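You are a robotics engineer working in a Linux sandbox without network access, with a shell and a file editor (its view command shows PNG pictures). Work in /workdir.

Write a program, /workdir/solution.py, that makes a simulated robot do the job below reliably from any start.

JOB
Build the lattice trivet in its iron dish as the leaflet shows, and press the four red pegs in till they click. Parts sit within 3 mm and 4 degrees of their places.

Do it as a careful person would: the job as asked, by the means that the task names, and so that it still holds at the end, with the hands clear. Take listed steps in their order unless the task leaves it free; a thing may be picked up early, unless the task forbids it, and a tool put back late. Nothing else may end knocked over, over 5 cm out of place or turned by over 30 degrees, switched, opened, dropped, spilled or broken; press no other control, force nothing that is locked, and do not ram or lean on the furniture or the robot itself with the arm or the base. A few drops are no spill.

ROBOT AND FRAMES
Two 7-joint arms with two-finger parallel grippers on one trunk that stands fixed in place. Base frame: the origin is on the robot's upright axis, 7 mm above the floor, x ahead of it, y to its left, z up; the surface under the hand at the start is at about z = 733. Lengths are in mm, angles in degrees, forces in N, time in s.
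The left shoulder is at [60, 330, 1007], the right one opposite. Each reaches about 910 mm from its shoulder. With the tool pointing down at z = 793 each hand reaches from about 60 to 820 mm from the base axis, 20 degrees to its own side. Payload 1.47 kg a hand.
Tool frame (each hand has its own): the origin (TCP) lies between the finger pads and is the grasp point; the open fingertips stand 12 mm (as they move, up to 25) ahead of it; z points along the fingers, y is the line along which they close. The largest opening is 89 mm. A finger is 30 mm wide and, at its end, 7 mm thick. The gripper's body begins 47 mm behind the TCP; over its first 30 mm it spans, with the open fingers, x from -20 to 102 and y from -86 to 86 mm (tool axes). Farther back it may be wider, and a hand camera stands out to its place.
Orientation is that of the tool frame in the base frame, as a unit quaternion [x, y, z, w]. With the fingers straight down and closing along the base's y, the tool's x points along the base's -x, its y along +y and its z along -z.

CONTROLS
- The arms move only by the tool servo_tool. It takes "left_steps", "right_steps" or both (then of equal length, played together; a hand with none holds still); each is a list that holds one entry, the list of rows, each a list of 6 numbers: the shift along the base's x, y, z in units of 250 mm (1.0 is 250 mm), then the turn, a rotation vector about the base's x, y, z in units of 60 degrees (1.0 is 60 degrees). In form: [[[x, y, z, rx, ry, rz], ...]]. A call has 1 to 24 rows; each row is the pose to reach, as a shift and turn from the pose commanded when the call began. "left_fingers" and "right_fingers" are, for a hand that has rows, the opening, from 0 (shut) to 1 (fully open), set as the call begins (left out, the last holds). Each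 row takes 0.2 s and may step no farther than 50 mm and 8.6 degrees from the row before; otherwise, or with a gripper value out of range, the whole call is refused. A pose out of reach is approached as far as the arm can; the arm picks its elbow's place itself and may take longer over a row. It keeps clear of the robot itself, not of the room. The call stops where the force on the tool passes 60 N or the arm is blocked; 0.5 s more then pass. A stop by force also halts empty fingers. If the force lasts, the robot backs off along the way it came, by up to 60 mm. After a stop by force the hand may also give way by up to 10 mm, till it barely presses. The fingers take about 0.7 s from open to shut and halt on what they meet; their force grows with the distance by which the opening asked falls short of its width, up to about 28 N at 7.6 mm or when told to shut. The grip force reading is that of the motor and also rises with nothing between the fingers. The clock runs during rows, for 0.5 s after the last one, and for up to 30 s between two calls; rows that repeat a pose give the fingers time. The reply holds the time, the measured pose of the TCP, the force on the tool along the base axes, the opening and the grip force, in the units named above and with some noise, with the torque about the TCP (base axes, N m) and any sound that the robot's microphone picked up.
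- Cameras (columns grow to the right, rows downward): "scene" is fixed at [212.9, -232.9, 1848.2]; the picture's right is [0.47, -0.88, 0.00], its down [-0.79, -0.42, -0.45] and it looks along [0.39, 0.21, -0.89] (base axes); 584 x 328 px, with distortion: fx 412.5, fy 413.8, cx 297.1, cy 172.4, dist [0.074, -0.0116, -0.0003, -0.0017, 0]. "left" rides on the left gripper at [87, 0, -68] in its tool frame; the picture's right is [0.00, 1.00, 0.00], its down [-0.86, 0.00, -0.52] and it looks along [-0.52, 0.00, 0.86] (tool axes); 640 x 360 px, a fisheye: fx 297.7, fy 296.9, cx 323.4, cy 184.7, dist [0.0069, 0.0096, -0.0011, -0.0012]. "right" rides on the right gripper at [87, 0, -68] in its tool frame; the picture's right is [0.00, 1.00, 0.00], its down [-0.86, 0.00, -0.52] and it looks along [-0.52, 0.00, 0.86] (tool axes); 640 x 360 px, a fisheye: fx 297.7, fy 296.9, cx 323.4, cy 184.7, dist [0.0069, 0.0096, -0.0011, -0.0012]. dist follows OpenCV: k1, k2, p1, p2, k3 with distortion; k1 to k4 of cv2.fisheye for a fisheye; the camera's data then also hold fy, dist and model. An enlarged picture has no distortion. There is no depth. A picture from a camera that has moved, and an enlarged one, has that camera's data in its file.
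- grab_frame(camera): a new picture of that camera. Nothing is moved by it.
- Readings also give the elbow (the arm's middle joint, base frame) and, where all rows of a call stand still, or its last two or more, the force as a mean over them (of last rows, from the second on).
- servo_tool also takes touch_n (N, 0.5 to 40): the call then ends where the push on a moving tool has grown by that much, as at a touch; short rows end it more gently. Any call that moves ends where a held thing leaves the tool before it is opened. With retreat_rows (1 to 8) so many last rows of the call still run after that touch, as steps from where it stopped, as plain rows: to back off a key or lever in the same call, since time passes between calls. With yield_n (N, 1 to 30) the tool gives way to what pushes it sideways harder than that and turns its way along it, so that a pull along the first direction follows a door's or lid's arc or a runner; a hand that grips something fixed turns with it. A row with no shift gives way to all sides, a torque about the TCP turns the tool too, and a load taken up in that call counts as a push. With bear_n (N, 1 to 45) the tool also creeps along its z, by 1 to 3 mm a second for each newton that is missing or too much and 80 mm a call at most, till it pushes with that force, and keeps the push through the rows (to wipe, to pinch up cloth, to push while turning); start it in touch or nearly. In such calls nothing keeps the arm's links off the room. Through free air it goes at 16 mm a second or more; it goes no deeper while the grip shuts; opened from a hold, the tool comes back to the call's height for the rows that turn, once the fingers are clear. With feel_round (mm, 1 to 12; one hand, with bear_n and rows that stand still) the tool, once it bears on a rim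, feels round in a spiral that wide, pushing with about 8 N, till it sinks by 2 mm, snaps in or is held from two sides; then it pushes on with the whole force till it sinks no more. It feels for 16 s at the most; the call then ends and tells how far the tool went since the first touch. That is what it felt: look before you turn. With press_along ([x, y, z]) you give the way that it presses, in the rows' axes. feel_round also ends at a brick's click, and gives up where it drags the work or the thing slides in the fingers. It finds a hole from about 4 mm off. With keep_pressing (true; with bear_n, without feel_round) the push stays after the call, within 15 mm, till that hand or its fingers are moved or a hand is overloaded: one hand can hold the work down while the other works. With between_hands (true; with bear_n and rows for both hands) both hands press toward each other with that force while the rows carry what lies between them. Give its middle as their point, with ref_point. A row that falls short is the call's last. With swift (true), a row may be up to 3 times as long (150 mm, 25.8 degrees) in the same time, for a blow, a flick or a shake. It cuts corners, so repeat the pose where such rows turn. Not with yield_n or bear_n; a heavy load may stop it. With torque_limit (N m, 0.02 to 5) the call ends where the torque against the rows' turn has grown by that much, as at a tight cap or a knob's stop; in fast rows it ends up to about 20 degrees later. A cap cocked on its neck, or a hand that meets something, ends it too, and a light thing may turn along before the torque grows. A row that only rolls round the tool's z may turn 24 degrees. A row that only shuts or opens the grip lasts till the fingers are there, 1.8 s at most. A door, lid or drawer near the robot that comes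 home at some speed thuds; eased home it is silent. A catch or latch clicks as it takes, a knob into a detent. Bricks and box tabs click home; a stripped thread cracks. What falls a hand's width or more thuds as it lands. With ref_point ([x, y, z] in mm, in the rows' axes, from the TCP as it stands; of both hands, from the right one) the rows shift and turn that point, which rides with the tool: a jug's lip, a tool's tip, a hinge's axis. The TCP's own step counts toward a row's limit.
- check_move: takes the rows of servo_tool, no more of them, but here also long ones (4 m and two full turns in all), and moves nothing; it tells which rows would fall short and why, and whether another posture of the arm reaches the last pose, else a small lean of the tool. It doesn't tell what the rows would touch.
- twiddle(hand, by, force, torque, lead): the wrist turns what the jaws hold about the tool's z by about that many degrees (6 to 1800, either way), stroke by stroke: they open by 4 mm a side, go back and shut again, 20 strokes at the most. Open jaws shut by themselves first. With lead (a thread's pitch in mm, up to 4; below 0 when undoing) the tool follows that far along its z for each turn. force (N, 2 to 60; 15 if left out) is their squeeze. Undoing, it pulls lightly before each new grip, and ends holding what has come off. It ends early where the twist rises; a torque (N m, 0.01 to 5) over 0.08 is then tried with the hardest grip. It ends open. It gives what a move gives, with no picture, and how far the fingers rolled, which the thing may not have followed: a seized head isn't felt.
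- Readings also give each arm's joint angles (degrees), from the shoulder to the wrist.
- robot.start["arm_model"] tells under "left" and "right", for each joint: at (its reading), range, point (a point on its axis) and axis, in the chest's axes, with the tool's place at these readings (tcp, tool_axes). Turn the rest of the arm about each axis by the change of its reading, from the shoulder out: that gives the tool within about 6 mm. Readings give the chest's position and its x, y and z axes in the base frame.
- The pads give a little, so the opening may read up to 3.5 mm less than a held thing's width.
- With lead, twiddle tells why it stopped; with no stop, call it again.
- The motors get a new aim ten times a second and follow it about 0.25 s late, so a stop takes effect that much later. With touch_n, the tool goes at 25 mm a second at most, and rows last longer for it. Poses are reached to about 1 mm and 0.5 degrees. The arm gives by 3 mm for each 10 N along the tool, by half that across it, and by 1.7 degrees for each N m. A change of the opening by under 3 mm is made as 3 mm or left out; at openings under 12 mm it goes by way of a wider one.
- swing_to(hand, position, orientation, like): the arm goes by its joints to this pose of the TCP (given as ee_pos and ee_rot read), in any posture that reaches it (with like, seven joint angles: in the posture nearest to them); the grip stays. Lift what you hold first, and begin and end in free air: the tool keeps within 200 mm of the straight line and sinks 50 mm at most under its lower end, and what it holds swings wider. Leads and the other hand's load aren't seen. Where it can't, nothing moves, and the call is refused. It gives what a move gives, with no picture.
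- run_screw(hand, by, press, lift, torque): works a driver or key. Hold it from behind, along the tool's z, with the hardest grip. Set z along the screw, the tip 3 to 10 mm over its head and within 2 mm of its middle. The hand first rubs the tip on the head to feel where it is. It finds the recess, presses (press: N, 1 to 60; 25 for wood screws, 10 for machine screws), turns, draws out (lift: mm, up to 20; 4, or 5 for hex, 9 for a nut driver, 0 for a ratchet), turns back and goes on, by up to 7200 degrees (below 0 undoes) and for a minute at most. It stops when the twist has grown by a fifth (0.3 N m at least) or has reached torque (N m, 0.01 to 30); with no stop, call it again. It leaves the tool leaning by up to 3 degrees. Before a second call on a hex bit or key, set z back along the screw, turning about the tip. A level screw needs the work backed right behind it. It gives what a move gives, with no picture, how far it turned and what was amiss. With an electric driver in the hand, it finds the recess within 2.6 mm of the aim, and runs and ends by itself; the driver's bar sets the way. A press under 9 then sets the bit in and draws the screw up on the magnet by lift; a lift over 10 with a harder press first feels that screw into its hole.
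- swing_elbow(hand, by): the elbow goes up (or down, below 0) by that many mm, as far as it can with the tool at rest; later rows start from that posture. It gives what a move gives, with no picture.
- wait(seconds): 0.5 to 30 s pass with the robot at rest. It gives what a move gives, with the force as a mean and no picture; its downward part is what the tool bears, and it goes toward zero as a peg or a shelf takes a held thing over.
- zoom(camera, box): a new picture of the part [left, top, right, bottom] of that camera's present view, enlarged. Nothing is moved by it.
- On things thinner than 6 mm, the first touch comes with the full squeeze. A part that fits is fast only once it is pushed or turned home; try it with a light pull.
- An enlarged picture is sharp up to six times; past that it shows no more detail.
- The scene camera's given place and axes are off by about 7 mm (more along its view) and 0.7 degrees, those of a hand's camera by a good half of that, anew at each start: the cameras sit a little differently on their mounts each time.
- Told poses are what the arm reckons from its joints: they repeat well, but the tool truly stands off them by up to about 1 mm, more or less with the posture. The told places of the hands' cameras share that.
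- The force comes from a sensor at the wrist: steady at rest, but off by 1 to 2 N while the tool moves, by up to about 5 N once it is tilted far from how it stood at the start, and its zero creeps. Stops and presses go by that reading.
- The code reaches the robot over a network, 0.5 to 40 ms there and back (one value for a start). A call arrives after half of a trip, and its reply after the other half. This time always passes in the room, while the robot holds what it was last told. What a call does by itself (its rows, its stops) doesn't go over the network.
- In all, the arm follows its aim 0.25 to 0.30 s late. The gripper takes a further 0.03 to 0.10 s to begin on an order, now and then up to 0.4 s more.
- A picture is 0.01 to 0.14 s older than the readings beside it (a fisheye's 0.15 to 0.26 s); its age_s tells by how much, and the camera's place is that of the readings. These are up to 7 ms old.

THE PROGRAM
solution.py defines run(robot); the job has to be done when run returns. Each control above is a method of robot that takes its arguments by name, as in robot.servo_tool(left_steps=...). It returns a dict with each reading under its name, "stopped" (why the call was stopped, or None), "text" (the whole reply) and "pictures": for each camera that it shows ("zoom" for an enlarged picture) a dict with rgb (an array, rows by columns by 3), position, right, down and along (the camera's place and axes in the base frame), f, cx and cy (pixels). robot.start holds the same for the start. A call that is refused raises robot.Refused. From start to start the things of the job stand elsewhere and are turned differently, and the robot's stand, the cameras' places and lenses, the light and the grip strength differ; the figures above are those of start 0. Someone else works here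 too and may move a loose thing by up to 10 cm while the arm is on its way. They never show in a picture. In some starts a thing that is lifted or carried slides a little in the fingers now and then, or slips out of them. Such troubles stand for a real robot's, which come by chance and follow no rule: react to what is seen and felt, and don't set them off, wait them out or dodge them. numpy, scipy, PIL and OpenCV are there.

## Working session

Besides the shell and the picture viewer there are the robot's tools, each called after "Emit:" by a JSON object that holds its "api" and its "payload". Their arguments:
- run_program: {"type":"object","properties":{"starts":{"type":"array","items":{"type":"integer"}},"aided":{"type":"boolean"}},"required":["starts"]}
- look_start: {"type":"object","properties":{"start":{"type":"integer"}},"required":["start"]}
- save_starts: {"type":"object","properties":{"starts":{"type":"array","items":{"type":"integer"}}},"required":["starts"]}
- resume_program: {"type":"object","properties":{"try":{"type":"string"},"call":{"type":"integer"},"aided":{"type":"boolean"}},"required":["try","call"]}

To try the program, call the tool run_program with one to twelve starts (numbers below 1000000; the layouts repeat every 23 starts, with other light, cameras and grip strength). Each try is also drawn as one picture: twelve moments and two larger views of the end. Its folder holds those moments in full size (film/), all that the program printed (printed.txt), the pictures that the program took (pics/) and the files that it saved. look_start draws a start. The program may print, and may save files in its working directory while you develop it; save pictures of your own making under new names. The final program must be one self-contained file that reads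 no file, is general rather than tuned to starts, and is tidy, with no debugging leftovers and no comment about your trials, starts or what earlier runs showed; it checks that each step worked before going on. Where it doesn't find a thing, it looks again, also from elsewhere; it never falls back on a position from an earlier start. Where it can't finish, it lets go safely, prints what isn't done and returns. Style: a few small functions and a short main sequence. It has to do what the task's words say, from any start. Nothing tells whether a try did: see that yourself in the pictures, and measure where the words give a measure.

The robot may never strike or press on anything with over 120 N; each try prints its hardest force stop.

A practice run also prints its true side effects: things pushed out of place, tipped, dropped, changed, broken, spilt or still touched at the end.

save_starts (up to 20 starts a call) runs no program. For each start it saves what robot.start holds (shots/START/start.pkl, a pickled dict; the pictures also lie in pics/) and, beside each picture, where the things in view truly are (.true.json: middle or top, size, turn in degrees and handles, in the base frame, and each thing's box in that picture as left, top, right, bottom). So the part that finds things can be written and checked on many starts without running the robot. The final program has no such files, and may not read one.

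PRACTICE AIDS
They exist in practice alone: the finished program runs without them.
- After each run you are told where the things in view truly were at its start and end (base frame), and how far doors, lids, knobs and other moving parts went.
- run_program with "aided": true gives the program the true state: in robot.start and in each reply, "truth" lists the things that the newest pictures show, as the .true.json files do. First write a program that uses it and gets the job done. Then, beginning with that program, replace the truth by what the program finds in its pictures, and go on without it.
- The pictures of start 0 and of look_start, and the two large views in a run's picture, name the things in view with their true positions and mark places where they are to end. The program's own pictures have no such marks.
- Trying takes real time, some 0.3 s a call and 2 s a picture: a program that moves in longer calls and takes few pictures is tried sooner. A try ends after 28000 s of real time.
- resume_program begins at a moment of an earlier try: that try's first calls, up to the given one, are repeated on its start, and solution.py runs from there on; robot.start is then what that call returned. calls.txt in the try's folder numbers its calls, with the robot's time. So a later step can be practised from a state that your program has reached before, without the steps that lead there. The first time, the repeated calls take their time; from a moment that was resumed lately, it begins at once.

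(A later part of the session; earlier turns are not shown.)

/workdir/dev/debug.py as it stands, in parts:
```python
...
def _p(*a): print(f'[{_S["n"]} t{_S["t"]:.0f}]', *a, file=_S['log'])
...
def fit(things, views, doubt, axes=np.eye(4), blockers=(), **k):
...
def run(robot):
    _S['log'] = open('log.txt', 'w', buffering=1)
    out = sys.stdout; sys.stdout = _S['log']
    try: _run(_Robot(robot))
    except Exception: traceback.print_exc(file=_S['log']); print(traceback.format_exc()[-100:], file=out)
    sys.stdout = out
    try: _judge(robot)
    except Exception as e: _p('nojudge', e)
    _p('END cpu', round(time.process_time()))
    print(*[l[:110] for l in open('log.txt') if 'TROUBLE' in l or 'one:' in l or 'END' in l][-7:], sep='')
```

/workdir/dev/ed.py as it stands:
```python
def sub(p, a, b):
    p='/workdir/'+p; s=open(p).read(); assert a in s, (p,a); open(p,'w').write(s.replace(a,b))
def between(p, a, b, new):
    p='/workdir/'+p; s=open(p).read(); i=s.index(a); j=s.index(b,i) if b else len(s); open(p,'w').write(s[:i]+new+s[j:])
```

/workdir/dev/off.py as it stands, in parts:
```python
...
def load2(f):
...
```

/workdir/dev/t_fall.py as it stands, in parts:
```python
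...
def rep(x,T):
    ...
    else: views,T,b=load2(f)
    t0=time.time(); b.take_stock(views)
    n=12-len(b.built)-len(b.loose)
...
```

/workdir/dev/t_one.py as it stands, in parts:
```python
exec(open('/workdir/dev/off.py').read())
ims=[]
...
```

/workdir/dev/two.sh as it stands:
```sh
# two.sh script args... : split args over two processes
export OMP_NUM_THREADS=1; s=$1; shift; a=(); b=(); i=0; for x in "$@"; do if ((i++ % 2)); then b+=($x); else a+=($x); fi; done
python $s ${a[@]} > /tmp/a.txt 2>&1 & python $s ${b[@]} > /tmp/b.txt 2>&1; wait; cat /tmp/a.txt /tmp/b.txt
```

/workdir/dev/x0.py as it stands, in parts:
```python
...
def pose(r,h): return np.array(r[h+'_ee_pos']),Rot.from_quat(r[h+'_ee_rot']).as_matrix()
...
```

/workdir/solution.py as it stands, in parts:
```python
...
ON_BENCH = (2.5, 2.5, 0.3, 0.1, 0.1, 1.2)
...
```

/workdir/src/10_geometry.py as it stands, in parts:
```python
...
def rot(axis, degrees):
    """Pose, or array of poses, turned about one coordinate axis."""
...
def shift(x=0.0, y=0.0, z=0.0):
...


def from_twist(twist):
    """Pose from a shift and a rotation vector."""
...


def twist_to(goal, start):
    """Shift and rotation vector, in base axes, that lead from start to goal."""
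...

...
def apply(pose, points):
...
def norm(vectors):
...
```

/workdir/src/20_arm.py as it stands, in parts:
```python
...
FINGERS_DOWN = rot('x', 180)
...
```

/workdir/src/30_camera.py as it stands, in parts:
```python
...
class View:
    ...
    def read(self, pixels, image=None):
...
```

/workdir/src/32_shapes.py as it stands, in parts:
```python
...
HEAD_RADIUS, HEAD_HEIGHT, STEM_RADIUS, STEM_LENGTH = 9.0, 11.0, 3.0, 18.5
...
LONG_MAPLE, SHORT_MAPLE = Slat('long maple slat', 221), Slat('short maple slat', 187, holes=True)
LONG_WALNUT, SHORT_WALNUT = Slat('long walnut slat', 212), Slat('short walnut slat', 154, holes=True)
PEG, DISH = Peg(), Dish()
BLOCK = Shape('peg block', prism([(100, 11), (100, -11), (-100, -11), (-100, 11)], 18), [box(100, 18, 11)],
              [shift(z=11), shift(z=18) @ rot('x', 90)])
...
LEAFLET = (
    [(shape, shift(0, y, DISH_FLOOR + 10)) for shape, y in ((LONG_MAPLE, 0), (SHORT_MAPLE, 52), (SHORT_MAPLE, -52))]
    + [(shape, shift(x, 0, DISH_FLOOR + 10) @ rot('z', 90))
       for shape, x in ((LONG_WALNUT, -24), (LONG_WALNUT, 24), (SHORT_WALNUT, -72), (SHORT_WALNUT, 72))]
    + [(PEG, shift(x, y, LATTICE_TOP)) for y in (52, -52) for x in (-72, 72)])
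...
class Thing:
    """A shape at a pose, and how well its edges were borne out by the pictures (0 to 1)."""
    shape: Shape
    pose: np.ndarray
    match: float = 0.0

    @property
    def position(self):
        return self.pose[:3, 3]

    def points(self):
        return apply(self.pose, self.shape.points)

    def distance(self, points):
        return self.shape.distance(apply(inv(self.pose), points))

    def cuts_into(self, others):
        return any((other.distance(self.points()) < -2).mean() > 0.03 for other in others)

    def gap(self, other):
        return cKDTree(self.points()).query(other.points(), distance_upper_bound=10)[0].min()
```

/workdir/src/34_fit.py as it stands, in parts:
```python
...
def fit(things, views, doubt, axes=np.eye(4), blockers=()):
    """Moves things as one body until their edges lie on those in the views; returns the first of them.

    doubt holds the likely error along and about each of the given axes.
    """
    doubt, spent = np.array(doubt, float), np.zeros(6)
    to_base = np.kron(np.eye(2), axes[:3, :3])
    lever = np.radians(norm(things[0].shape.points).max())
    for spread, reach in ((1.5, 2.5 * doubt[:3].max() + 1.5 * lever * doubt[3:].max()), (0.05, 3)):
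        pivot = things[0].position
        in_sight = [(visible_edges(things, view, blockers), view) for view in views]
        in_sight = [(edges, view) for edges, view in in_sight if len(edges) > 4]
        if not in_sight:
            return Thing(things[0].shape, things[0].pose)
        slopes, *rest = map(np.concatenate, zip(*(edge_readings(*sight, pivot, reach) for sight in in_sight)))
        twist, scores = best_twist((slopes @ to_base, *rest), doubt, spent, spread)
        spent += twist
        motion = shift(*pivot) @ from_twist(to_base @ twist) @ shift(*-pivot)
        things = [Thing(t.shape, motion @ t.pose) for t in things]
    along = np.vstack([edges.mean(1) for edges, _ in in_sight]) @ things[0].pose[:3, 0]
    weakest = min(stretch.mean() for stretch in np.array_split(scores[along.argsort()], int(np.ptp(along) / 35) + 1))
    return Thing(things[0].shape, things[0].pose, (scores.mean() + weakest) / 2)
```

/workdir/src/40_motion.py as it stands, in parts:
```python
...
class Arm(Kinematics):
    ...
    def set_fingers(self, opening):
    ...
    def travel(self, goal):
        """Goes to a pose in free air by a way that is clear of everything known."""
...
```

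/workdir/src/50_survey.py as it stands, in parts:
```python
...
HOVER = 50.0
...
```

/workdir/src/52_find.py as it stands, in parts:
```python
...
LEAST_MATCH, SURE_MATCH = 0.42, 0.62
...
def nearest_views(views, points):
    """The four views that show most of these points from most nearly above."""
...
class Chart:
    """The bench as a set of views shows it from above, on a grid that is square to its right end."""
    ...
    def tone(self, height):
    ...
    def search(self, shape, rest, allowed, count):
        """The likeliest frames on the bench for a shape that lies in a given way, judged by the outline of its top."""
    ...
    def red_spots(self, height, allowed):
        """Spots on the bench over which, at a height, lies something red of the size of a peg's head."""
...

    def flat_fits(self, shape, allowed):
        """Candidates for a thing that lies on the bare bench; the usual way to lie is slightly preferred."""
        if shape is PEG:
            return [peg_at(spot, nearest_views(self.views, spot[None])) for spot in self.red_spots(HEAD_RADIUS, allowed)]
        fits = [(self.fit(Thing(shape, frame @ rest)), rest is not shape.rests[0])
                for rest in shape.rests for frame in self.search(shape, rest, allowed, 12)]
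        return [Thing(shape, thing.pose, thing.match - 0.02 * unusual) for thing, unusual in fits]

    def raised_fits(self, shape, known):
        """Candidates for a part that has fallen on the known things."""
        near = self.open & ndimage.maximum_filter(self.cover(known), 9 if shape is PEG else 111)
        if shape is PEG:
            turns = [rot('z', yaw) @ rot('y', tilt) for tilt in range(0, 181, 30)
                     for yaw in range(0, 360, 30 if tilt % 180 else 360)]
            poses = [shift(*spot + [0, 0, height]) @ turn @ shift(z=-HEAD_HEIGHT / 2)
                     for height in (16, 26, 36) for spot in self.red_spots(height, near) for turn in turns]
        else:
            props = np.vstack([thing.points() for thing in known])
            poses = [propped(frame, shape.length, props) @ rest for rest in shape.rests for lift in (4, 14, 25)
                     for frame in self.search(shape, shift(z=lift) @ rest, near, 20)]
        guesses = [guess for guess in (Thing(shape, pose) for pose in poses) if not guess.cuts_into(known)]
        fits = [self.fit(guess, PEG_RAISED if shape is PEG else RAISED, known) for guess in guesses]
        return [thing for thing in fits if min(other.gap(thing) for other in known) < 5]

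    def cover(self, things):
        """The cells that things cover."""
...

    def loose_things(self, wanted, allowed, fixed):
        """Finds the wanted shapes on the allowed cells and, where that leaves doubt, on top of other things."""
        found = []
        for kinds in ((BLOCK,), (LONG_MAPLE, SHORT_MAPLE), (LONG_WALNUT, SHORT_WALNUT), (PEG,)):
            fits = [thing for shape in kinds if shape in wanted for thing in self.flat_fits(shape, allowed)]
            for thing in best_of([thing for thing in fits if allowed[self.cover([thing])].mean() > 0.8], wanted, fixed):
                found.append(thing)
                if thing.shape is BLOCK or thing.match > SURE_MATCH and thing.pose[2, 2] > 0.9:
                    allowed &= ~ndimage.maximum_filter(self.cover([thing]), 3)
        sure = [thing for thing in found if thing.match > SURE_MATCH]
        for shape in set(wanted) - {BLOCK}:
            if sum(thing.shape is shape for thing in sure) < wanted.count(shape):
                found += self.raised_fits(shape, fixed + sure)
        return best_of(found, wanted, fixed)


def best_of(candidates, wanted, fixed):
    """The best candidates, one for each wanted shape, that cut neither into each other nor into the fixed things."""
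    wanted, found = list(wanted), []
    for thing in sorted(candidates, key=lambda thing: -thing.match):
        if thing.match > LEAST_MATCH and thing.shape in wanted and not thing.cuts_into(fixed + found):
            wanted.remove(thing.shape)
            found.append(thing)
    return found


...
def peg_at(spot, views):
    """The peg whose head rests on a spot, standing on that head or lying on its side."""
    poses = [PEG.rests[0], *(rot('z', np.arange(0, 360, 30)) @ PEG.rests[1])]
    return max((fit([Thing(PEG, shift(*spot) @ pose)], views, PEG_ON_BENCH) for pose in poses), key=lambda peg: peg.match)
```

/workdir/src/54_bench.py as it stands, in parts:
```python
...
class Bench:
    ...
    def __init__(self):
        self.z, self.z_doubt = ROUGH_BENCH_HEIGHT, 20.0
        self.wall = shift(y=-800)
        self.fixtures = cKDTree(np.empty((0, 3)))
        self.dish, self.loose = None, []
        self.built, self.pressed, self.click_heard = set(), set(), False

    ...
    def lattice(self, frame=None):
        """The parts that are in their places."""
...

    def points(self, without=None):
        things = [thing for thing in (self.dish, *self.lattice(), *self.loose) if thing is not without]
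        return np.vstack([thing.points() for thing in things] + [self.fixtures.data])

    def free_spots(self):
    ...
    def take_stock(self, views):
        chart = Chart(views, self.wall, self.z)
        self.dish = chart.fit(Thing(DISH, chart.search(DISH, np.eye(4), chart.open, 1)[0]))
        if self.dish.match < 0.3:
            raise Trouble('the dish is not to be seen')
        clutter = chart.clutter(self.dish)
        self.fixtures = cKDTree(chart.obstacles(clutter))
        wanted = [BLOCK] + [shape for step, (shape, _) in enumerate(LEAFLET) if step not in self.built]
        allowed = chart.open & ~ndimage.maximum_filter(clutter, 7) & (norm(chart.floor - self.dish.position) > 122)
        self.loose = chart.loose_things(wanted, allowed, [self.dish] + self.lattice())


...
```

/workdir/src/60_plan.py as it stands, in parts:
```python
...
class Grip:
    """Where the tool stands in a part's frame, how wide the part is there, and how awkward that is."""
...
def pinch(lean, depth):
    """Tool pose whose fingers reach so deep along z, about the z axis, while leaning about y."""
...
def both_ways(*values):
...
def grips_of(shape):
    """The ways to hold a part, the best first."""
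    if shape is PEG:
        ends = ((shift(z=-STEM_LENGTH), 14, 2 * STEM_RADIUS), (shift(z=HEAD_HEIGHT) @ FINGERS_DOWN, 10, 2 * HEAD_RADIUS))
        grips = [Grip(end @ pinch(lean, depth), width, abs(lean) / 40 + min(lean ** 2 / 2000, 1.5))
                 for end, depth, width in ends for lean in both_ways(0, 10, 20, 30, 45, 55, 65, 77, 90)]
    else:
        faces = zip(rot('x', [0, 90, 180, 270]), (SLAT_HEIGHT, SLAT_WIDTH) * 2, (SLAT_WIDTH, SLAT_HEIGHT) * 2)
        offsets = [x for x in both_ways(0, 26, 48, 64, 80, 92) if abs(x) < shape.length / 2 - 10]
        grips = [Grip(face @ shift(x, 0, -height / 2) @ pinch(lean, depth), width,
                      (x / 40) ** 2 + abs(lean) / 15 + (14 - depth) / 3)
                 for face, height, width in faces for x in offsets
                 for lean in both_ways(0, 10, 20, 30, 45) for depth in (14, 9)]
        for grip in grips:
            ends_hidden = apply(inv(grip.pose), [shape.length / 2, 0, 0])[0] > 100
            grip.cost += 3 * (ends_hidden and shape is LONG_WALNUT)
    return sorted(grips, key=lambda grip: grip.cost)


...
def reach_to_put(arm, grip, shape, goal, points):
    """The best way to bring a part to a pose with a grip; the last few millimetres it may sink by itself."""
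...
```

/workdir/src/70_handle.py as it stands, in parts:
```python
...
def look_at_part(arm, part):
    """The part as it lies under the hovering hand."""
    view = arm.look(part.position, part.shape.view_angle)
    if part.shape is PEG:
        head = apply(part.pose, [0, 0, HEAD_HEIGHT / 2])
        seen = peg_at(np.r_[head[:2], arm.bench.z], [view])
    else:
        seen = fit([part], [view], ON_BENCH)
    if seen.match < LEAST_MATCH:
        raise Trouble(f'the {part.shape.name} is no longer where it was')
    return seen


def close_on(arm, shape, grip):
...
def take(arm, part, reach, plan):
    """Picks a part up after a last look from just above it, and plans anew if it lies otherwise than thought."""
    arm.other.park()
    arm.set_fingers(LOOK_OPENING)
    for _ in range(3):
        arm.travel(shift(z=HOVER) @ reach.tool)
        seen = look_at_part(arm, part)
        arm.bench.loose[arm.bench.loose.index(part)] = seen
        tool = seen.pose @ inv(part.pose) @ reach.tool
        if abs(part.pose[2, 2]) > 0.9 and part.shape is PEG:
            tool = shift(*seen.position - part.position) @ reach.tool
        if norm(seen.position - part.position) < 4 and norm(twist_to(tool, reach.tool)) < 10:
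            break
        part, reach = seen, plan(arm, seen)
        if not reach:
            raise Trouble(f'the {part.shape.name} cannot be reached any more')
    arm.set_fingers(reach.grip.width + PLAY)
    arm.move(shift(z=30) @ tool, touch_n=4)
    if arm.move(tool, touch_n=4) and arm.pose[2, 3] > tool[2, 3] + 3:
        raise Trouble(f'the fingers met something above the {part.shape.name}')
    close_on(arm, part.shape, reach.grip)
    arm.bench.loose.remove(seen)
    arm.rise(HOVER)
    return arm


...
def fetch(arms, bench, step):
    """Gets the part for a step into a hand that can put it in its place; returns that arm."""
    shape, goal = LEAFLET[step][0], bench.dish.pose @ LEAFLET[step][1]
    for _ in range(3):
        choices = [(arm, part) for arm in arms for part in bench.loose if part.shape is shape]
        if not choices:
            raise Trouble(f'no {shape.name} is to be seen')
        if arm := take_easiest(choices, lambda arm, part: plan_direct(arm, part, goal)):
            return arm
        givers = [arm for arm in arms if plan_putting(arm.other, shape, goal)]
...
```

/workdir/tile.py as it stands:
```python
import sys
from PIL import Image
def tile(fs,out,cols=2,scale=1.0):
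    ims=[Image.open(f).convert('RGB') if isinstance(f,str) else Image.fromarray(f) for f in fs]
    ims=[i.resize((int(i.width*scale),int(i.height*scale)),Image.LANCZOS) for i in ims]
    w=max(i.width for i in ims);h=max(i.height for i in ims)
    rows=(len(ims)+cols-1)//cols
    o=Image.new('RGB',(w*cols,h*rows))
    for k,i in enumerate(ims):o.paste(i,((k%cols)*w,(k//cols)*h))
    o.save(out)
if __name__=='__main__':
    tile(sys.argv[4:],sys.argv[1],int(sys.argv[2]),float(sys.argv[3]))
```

View /workdir/pics/o.png

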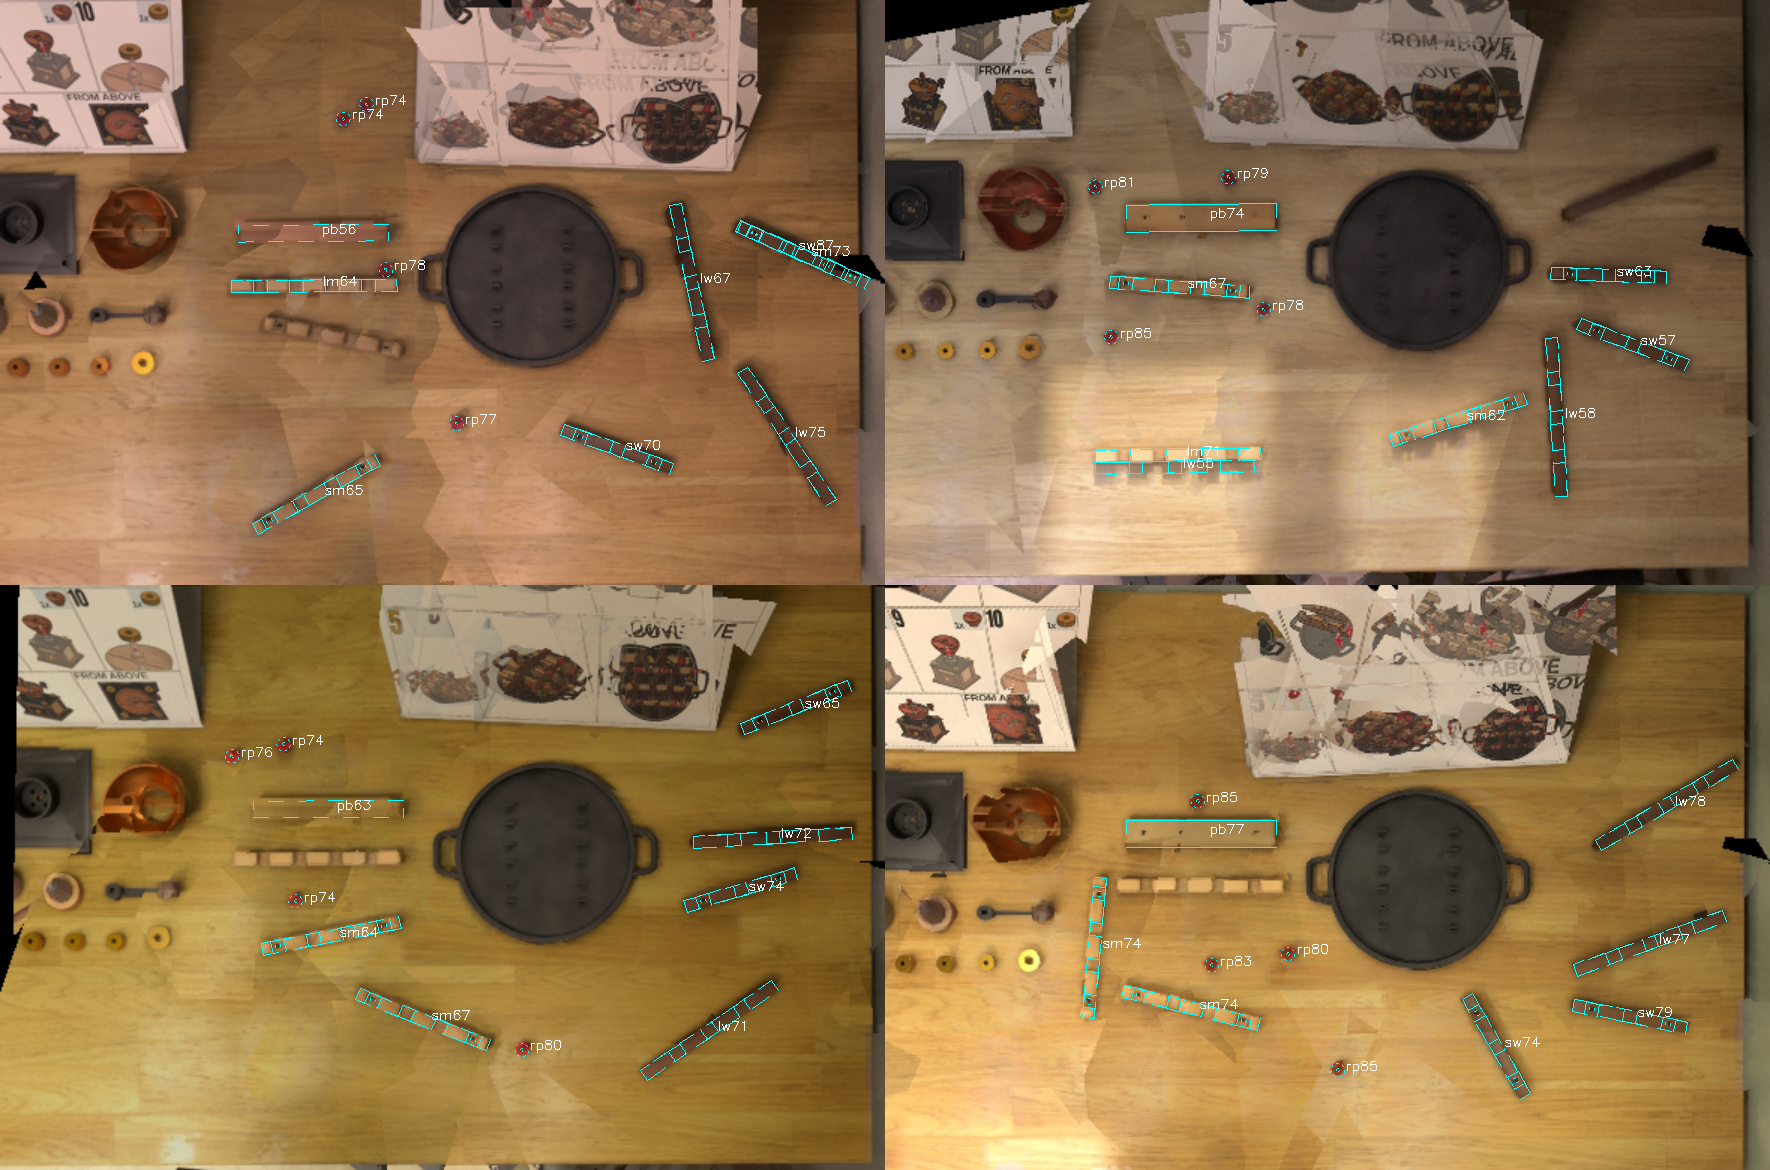

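```bash
cd /workdir && cat > dev/t_mar.py <<'EOF'
exec(open('/workdir/dev/off.py').read())
SH=(LONG_MAPLE,SHORT_MAPLE,LONG_WALNUT,SHORT_WALNUT)
for f in sys.argv[1:]:
    views,T,b=load2(f); c=Chart(views,b.wall,b.z); top=c.tone(20); low=c.tone(0)
    d=[o for o in T if o['name'].endswith('dish')][0]
    for o in T:
        if 'slat' not in o['name'] or norm(np.subtract(o['centre'],d['centre']))<130 or o.get('tilt'): continue
        sh=[s for s in SH if s.name==o['name']][0]
        fr=shift(*o['centre'][:2],b.z)@rot('z',o['yaw'])
        t=c.fit(Thing(sh,fr@sh.rests[0]))
        if t.match<.42: continue
        W=[(c.fit(Thing(s,fr@shift(dx)@r)).match,s is sh,k) for s in SH for k,r in enumerate(s.rests) if (s is not sh or k) and abs(s.length-sh.length)<30 for dx in {0,(s.length-sh.length)/2,-(s.length-sh.length)/2}]
        cov=c.cover([Thing(sh,t.pose@np.diag([.95,.4,1,1]))]); ring=ndimage.maximum_filter(cov,41)&~ndimage.maximum_filter(cov,21)
        rel=np.percentile(top[cov],70,axis=0)-np.median(low[ring],0)
        print(f[5:].replace('start','').replace('survey','')[:-4],sh.name.replace(' ','_'),f'{t.match:.2f}',*(f'{max(w[0] for w in W if w[1]==k)-t.match:.2f}' if any(w[1]==k for w in W) else -1 for k in (True,False)),*rel.round(2))
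EOF
bash dev/two.sh dev/t_mar.py runs/0{17,19}_*/survey2.pkl runs/023_start{26,27,28,30}/survey2.pkl > /tmp/m.txt; python - <<'EOF'
import numpy as np
np.set_printoptions(precision=2,suppress=True,linewidth=170)
R=[l.split() for l in open('/tmp/m.txt')]
for n in sorted({r[1] for r in R}):
    A=np.array([r[2:] for r in R if r[1]==n],float); print(n,len(A)); 
    for k,c in enumerate(['match','roll','other','R','G','B']): s=np.sort(A[:,k]); print('   ',c,s[:4],np.median(s).round(2),s[-4:])
EOF
```

```text
long_maple_slat 16
    match [0.59 0.62 0.64 0.65] 0.68 [0.77 0.78 0.78 0.78]
    roll [-0.16 -0.13 -0.12 -0.08] -0.06 [-0.04 -0.03 -0.02  0.01]
    other [-0.18 -0.16 -0.16 -0.15] -0.11 [-0.07 -0.06 -0.04 -0.02]
    R [-0.12 -0.04 -0.04 -0.04] 0.1 [0.16 0.19 0.24 0.25]
    G [-0.04 -0.02 -0.01  0.09] 0.16 [0.23 0.24 0.28 0.35]
    B [-0.16  0.02  0.02  0.06] 0.15 [0.31 0.32 0.41 0.53]
long_walnut_slat 32
    match [0.58 0.59 0.6  0.63] 0.74 [0.84 0.84 0.86 0.89]
    roll [-0.45 -0.44 -0.42 -0.38] -0.3 [-0.25 -0.23 -0.23 -0.21]
    other [-0.22 -0.2  -0.2  -0.2 ] -0.14 [-0.09 -0.08 -0.08 -0.07]
    R [-0.76 -0.74 -0.74 -0.71] -0.52 [-0.33 -0.33 -0.31 -0.29]
    G [-0.74 -0.71 -0.68 -0.66] -0.48 [-0.34 -0.31 -0.29 -0.29]
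    B [-0.75 -0.6  -0.6  -0.57] -0.34 [-0.14 -0.07 -0.02  0.12]
short_maple_slat 32
    match [0.56 0.57 0.59 0.6 ] 0.69 [0.73 0.74 0.74 0.77]
    roll [-0.19 -0.19 -0.18 -0.18] -0.14 [-0.11 -0.1  -0.1  -0.1 ]
    other [-0.34 -0.34 -0.33 -0.32] -0.28 [-0.25 -0.25 -0.2  -0.17]
    R [-0.31 -0.27 -0.22 -0.2 ] -0.02 [0.1  0.1  0.11 0.16]
    G [-0.25 -0.24 -0.23 -0.21] 0.02 [0.11 0.12 0.12 0.12]
    B [-0.34 -0.24 -0.23 -0.21] -0.06 [0.17 0.19 0.2  0.3 ]
short_walnut_slat 32
    match [0.59 0.59 0.61 0.62] 0.72 [0.78 0.78 0.78 0.82]
    roll [-0.34 -0.34 -0.33 -0.33] -0.28 [-0.24 -0.23 -0.21 -0.21]
    other [-1. -1. -1. -1.] -1.0 [-1. -1. -1. -1.]
    R [-0.72 -0.66 -0.65 -0.64] -0.43 [-0.33 -0.32 -0.32 -0.29]
    G [-0.7  -0.68 -0.66 -0.64] -0.44 [-0.33 -0.33 -0.27 -0.22]
    B [-0.68 -0.61 -0.54 -0.49] -0.29 [-0.13 -0.09 -0.    0.12]
```

```bash
cd /workdir && cat > /tmp/e.py <<'EOF'
exec(open('/workdir/dev/ed.py').read())
sub('src/32_shapes.py','''    """A shape at a pose, and how well its edges were borne out by the pictures (0 to 1)."""
    shape: Shape
    pose: np.ndarray
    match: float = 0.0
''','''    """A shape at a pose, how well the pictures bore its edges out (0 to 1), and how many more they did than not."""
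    shape: Shape
    pose: np.ndarray
    match: float = 0.0
    evidence: float = 0.0
''')
sub('src/34_fit.py','(scores.mean() + weakest) / 2)','(scores.mean() + weakest) / 2, (scores - 0.35).sum() / len(in_sight))')
EOF
python /tmp/e.py; sed -i 's/W=\[(c.fit(Thing(s,fr@shift(dx)@r)).match/W=[(c.fit(Thing(s,fr@shift(dx)@r)).evidence/; s/-t.match:.2f/\/t.evidence:.2f/; s/f.{t.match:.2f}.,/f"{t.evidence:.2f}",/' dev/t_mar.py
bash dev/two.sh dev/t_mar.py runs/0{17,19}_*/survey2.pkl runs/023_start{26,27,28,30}/survey2.pkl > /tmp/m.txt; python - <<'EOF'
import numpy as np
np.set_printoptions(precision=2,suppress=True,linewidth=170)
R=[l.split() for l in open('/tmp/m.txt')]
for n in sorted({r[1] for r in R}):
    A=np.array([r[2:] for r in R if r[1]==n],float); print(n,len(A)); 
    for k,c in enumerate(['match','roll','other']): s=np.sort(A[:,k]); print('   ',c,s[:4],np.median(s).round(2),s[-4:])
EOF
```

```text
long_maple_slat 16
    match [19.8  20.31 22.2  22.38] 24.1 [27.36 27.56 27.64 28.1 ]
    roll [0.42 0.43 0.52 0.53] 0.59 [0.61 0.62 0.66 0.8 ]
    other [0.28 0.32 0.4  0.4 ] 0.48 [0.53 0.56 0.59 0.68]
long_walnut_slat 32
    match [ 9.92 12.4  12.59 12.88] 16.8 [21.03 21.13 21.67 22.35]
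    roll [0.26 0.43 0.49 0.5 ] 0.64 [0.79 0.79 0.81 0.84]
    other [0.57 0.64 0.65 0.66] 0.79 [0.93 0.94 0.94 0.97]
short_maple_slat 32
    match [14.65 16.71 20.22 20.64] 25.0 [28.87 29.51 30.83 32.82]
    roll [0.27 0.29 0.34 0.35] 0.44 [0.53 0.53 0.54 0.59]
    other [0.12 0.18 0.2  0.21] 0.32 [0.4  0.42 0.46 0.49]
short_walnut_slat 32
    match [12.   12.15 13.25 13.51] 16.64 [19.25 20.11 20.31 20.32]
    roll [0.13 0.16 0.22 0.23] 0.42 [0.54 0.55 0.63 0.64]
    other [-1. -1. -1. -1.] -1.0 [-1. -1. -1. -1.]
```

```bash
cd /workdir && cat > /tmp/e.py <<'EOF'
exec(open('/workdir/dev/ed.py').read())
sub('src/32_shapes.py','''    """A shape at a pose, how well the pictures bore its edges out (0 to 1), and how many more they did than not."""''',
'''    """A shape at a pose. match (0 to 1) tells how well pictures bore its edges out; merit also grows with their number."""''')
sub('src/32_shapes.py','evidence: float','merit: float')
sub('src/34_fit.py','''    return Thing(things[0].shape, things[0].pose, (scores.mean() + weakest) / 2, (scores - 0.35).sum() / len(in_sight))''',
'''    match = (scores.mean() + weakest) / 2
    return Thing(things[0].shape, things[0].pose, match, match ** 2 * (scores - 0.35).sum() / len(in_sight))''')
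F='src/52_find.py'
between(F,'    def flat_fits','    def raised_fits','''    def flat_fits(self, shape, allowed):
        """Candidates for a thing that lies on the allowed cells of the bare bench."""
        if shape is PEG:
            return [peg_at(spot, nearest_views(self.views, spot[None])) for spot in self.red_spots(HEAD_RADIUS, allowed)]
        fits = [self.fit(Thing(shape, frame @ rest)) for rest in shape.rests for frame in self.search(shape, rest, allowed, 12)]
        return [thing for thing in fits if allowed[self.cover([thing])].mean() > 0.8]

''')
between(F,'    def loose_things','def best_of','''    def loose_things(self, wanted, allowed, fixed, lifted):
        """Finds the wanted shapes on the allowed cells; the one that was lifted last may also lie on other things."""
        candidates = []
        for kinds in ((BLOCK,), (LONG_MAPLE, SHORT_MAPLE), (LONG_WALNUT, SHORT_WALNUT), (PEG,)):
            candidates += [thing for shape in kinds if shape in wanted for thing in self.flat_fits(shape, allowed)]
            sure = [thing for thing in best_of(candidates, wanted, fixed) if thing.match > SURE_MATCH or thing.shape is BLOCK]
            for thing in sure:
                if thing.pose[2, 2] > -0.5:
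                    allowed &= ~ndimage.maximum_filter(self.cover([thing]), 3)
        if sum(thing.shape is lifted for thing in sure) < wanted.count(lifted):
            candidates += self.raised_fits(lifted, fixed + sure)
        return best_of(candidates, wanted, fixed)


''')
sub(F,'key=lambda thing: -thing.match','key=lambda thing: -thing.merit')
sub(F,'key=lambda peg: peg.match','key=lambda peg: peg.merit')
B='src/54_bench.py'
sub(B,'[self.dish] + self.lattice())','[self.dish] + self.lattice(), self.lifted)')
sub(B,'self.dish, self.loose = None, []','self.dish, self.loose, self.lifted = None, [], None')
sub('src/70_handle.py','''    close_on(arm, part.shape, reach.grip)
    arm.bench.loose.remove(seen)''','''    arm.bench.lifted = part.shape
    close_on(arm, part.shape, reach.grip)
    arm.bench.loose.remove(seen)''')
sub('dev/t_fall.py','t0=time.time(); b.take','b.lifted=LEAFLET[min(set(range(11))-b.built)][0] if not f.isdigit() else None; t0=time.time(); b.take')
EOF
python /tmp/e.py; bash dev/two.sh dev/t_fall.py runs/023_start{26,27,28,30}/survey{3,4}.pkl runs/022_start4/survey*.pkl 0 1 2 3 4 5 6 7 8 9 10 11
```

```text
023_26/3  sm75^24/0 sw55 75s
023_27/3  lw81^37/0 64s
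023_28/3  sm71^8/90 30s
023_30/3  lw71^8/90 24s
022_4/1  rp79^43/179 rp76^30/167 rp62^36/92 34s
1  sw56 32s
3  sw59 sw55 33s
5  sm59 pb58 35s
7  rp85!!d3 rp83!!d3 rp80!!d3 34s
9  lm62 sm58 33s
11  sm59 sm61 33s
023_26/4  sm68^40/3 sm65^24/0 75s
023_27/4  lw75^37/0 sw46!!d14!!t176 61s
023_28/4  sm75^20/2 sm73^8/90 79s
023_30/4  lw77^8/90 sw48^10/180!!d9!!t7 26s
0   35s
2  sm62 lw58 sw57 lw43 33s
4  lw57 lw54!!d23 sw56 32s
6   33s
8  sm55 sw60 35s
10  lw63!!d4 29s
```

```bash
cd /workdir && cat > /tmp/e.py <<'EOF'
exec(open('/workdir/dev/ed.py').read())
H='src/70_handle.py'
sub(H,'''    if part.shape is PEG:
        head = apply(part.pose, [0, 0, HEAD_HEIGHT / 2])
        seen = peg_at(np.r_[head[:2], arm.bench.z], [view])
    else:
        seen = fit([part], [view], ON_BENCH)
''','''    head = apply(part.pose, [0, 0, HEAD_HEIGHT / 2])
    if part.shape is PEG and head[2] < arm.bench.z + HEAD_RADIUS + 1.5:
        seen = peg_at(np.r_[head[:2], arm.bench.z], [view])
    else:
        seen = fit([part], [view], ON_BENCH, blockers=arm.bench.things(without=part))
''')
sub(H,'''        choices = [(arm, part) for arm in arms for part in bench.loose if part.shape is shape]
        if not choices:
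''','''        parts = [part for part in bench.loose if part.shape is shape]
        in_the_way = [part for part in parts if shape is not PEG and part.position[2] > bench.z + 13]
        choices = list(itertools.product(arms, in_the_way or parts))
        if not choices:
''')
sub('src/54_bench.py','''    def points(self, without=None):
        things = [thing for thing in (self.dish, *self.lattice(), *self.loose) if thing is not without]
        return np.vstack([thing.points() for thing in things] + [self.fixtures.data])
''','''    def things(self, without=None):
        return [thing for thing in (self.dish, *self.lattice(), *self.loose) if thing is not without]

    def points(self, without=None):
        return np.vstack([thing.points() for thing in self.things(without)] + [self.fixtures.data])
''')
sub('src/60_plan.py','''        ends = ((shift(z=-STEM_LENGTH), 14, 2 * STEM_RADIUS), (shift(z=HEAD_HEIGHT) @ FINGERS_DOWN, 10, 2 * HEAD_RADIUS))
        grips = [Grip(end @ pinch(lean, depth), width, abs(lean) / 40 + min(lean ** 2 / 2000, 1.5))
                 for end, depth, width in ends for lean in both_ways(0, 10, 20, 30, 45, 55, 65, 77, 90)]
''','''        ends = ((shift(z=-STEM_LENGTH), 14, 2 * STEM_RADIUS), (shift(z=HEAD_HEIGHT) @ FINGERS_DOWN, 10, 2 * HEAD_RADIUS))
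        grips = [Grip(end @ pinch(lean, depth), width, abs(lean) / 40 + min(lean ** 2 / 2000, 1.5))
                 for end, depth, width in ends for lean in both_ways(0, 10, 20, 30, 45, 55, 65, 77, 90)]
        grips.append(Grip(shift(z=-STEM_LENGTH) @ pinch(0, 7), 2 * STEM_RADIUS, 4))
''')
EOF
python /tmp/e.py; cat > dev/slip.py <<'EOF'
_put = put_in_place
_rng = None
_dropped = set()
def put_in_place(arm, step):
    global _rng
    _rng = _rng or np.random.default_rng(int(arm.bench.dish.position[0] * 1e4))
    if step in _dropped or _rng.random() > _P[step]:
        _dropped.add(step)
        return _put(arm, step)
    _dropped.add(step)
    bench, (shape, place) = arm.bench, LEAFLET[step]
    reach = reach_to_put(arm, arm.grip, shape, bench.dish.pose @ place, bench.points())
    for _ in range(20):
        g = shift(z=HOVER + 10) @ reach.tool
        tw = twist_to(shift(z=20) @ arm.aim, g)
        k = min(1, _rng.uniform(0, _D) / norm(tw[:2]))
        tw = k * tw + _rng.normal(size=6) * [4, 4, 0, 0, 0, 8]
        g = shift(*g[:3, 3]) @ from_twist(tw) @ shift(*-g[:3, 3]) @ g
        try: arm.travel(g); break
        except Trouble:
            if not arm.held: raise
    _p('FORCED DROP', step)
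    arm.set_fingers(arm.grip.width + 5); arm.set_fingers(0)
    return _put(arm, step)
EOF
cat > dev/slip_slats.py <<'EOF'
_P = [.6] * 7 + [0] * 4; _D = 260
_f2 = fetch
def fetch(arms, bench, step):
    if step == 7: raise SystemError('stop')
    return _f2(arms, bench, step)
EOF
cat > dev/slip_pegs.py <<'EOF'
_P = [0] * 7 + [.8] * 4; _D = 120
EOF
sed -i "s/\[-7:\], sep/[-3:], sep/; s/if 'TROUBLE' in l or 'one:' in l or 'END' in l/if 'one:' in l or 'END j' in l/" dev/debug.py
bash build.sh dev/slip.py dev/slip_slats.py; (bash dev/two.sh dev/t_fall.py runs/0{17,19}_*/survey*.pkl > /tmp/reg.txt 2>&1 &)
```

```text
(no output)
```

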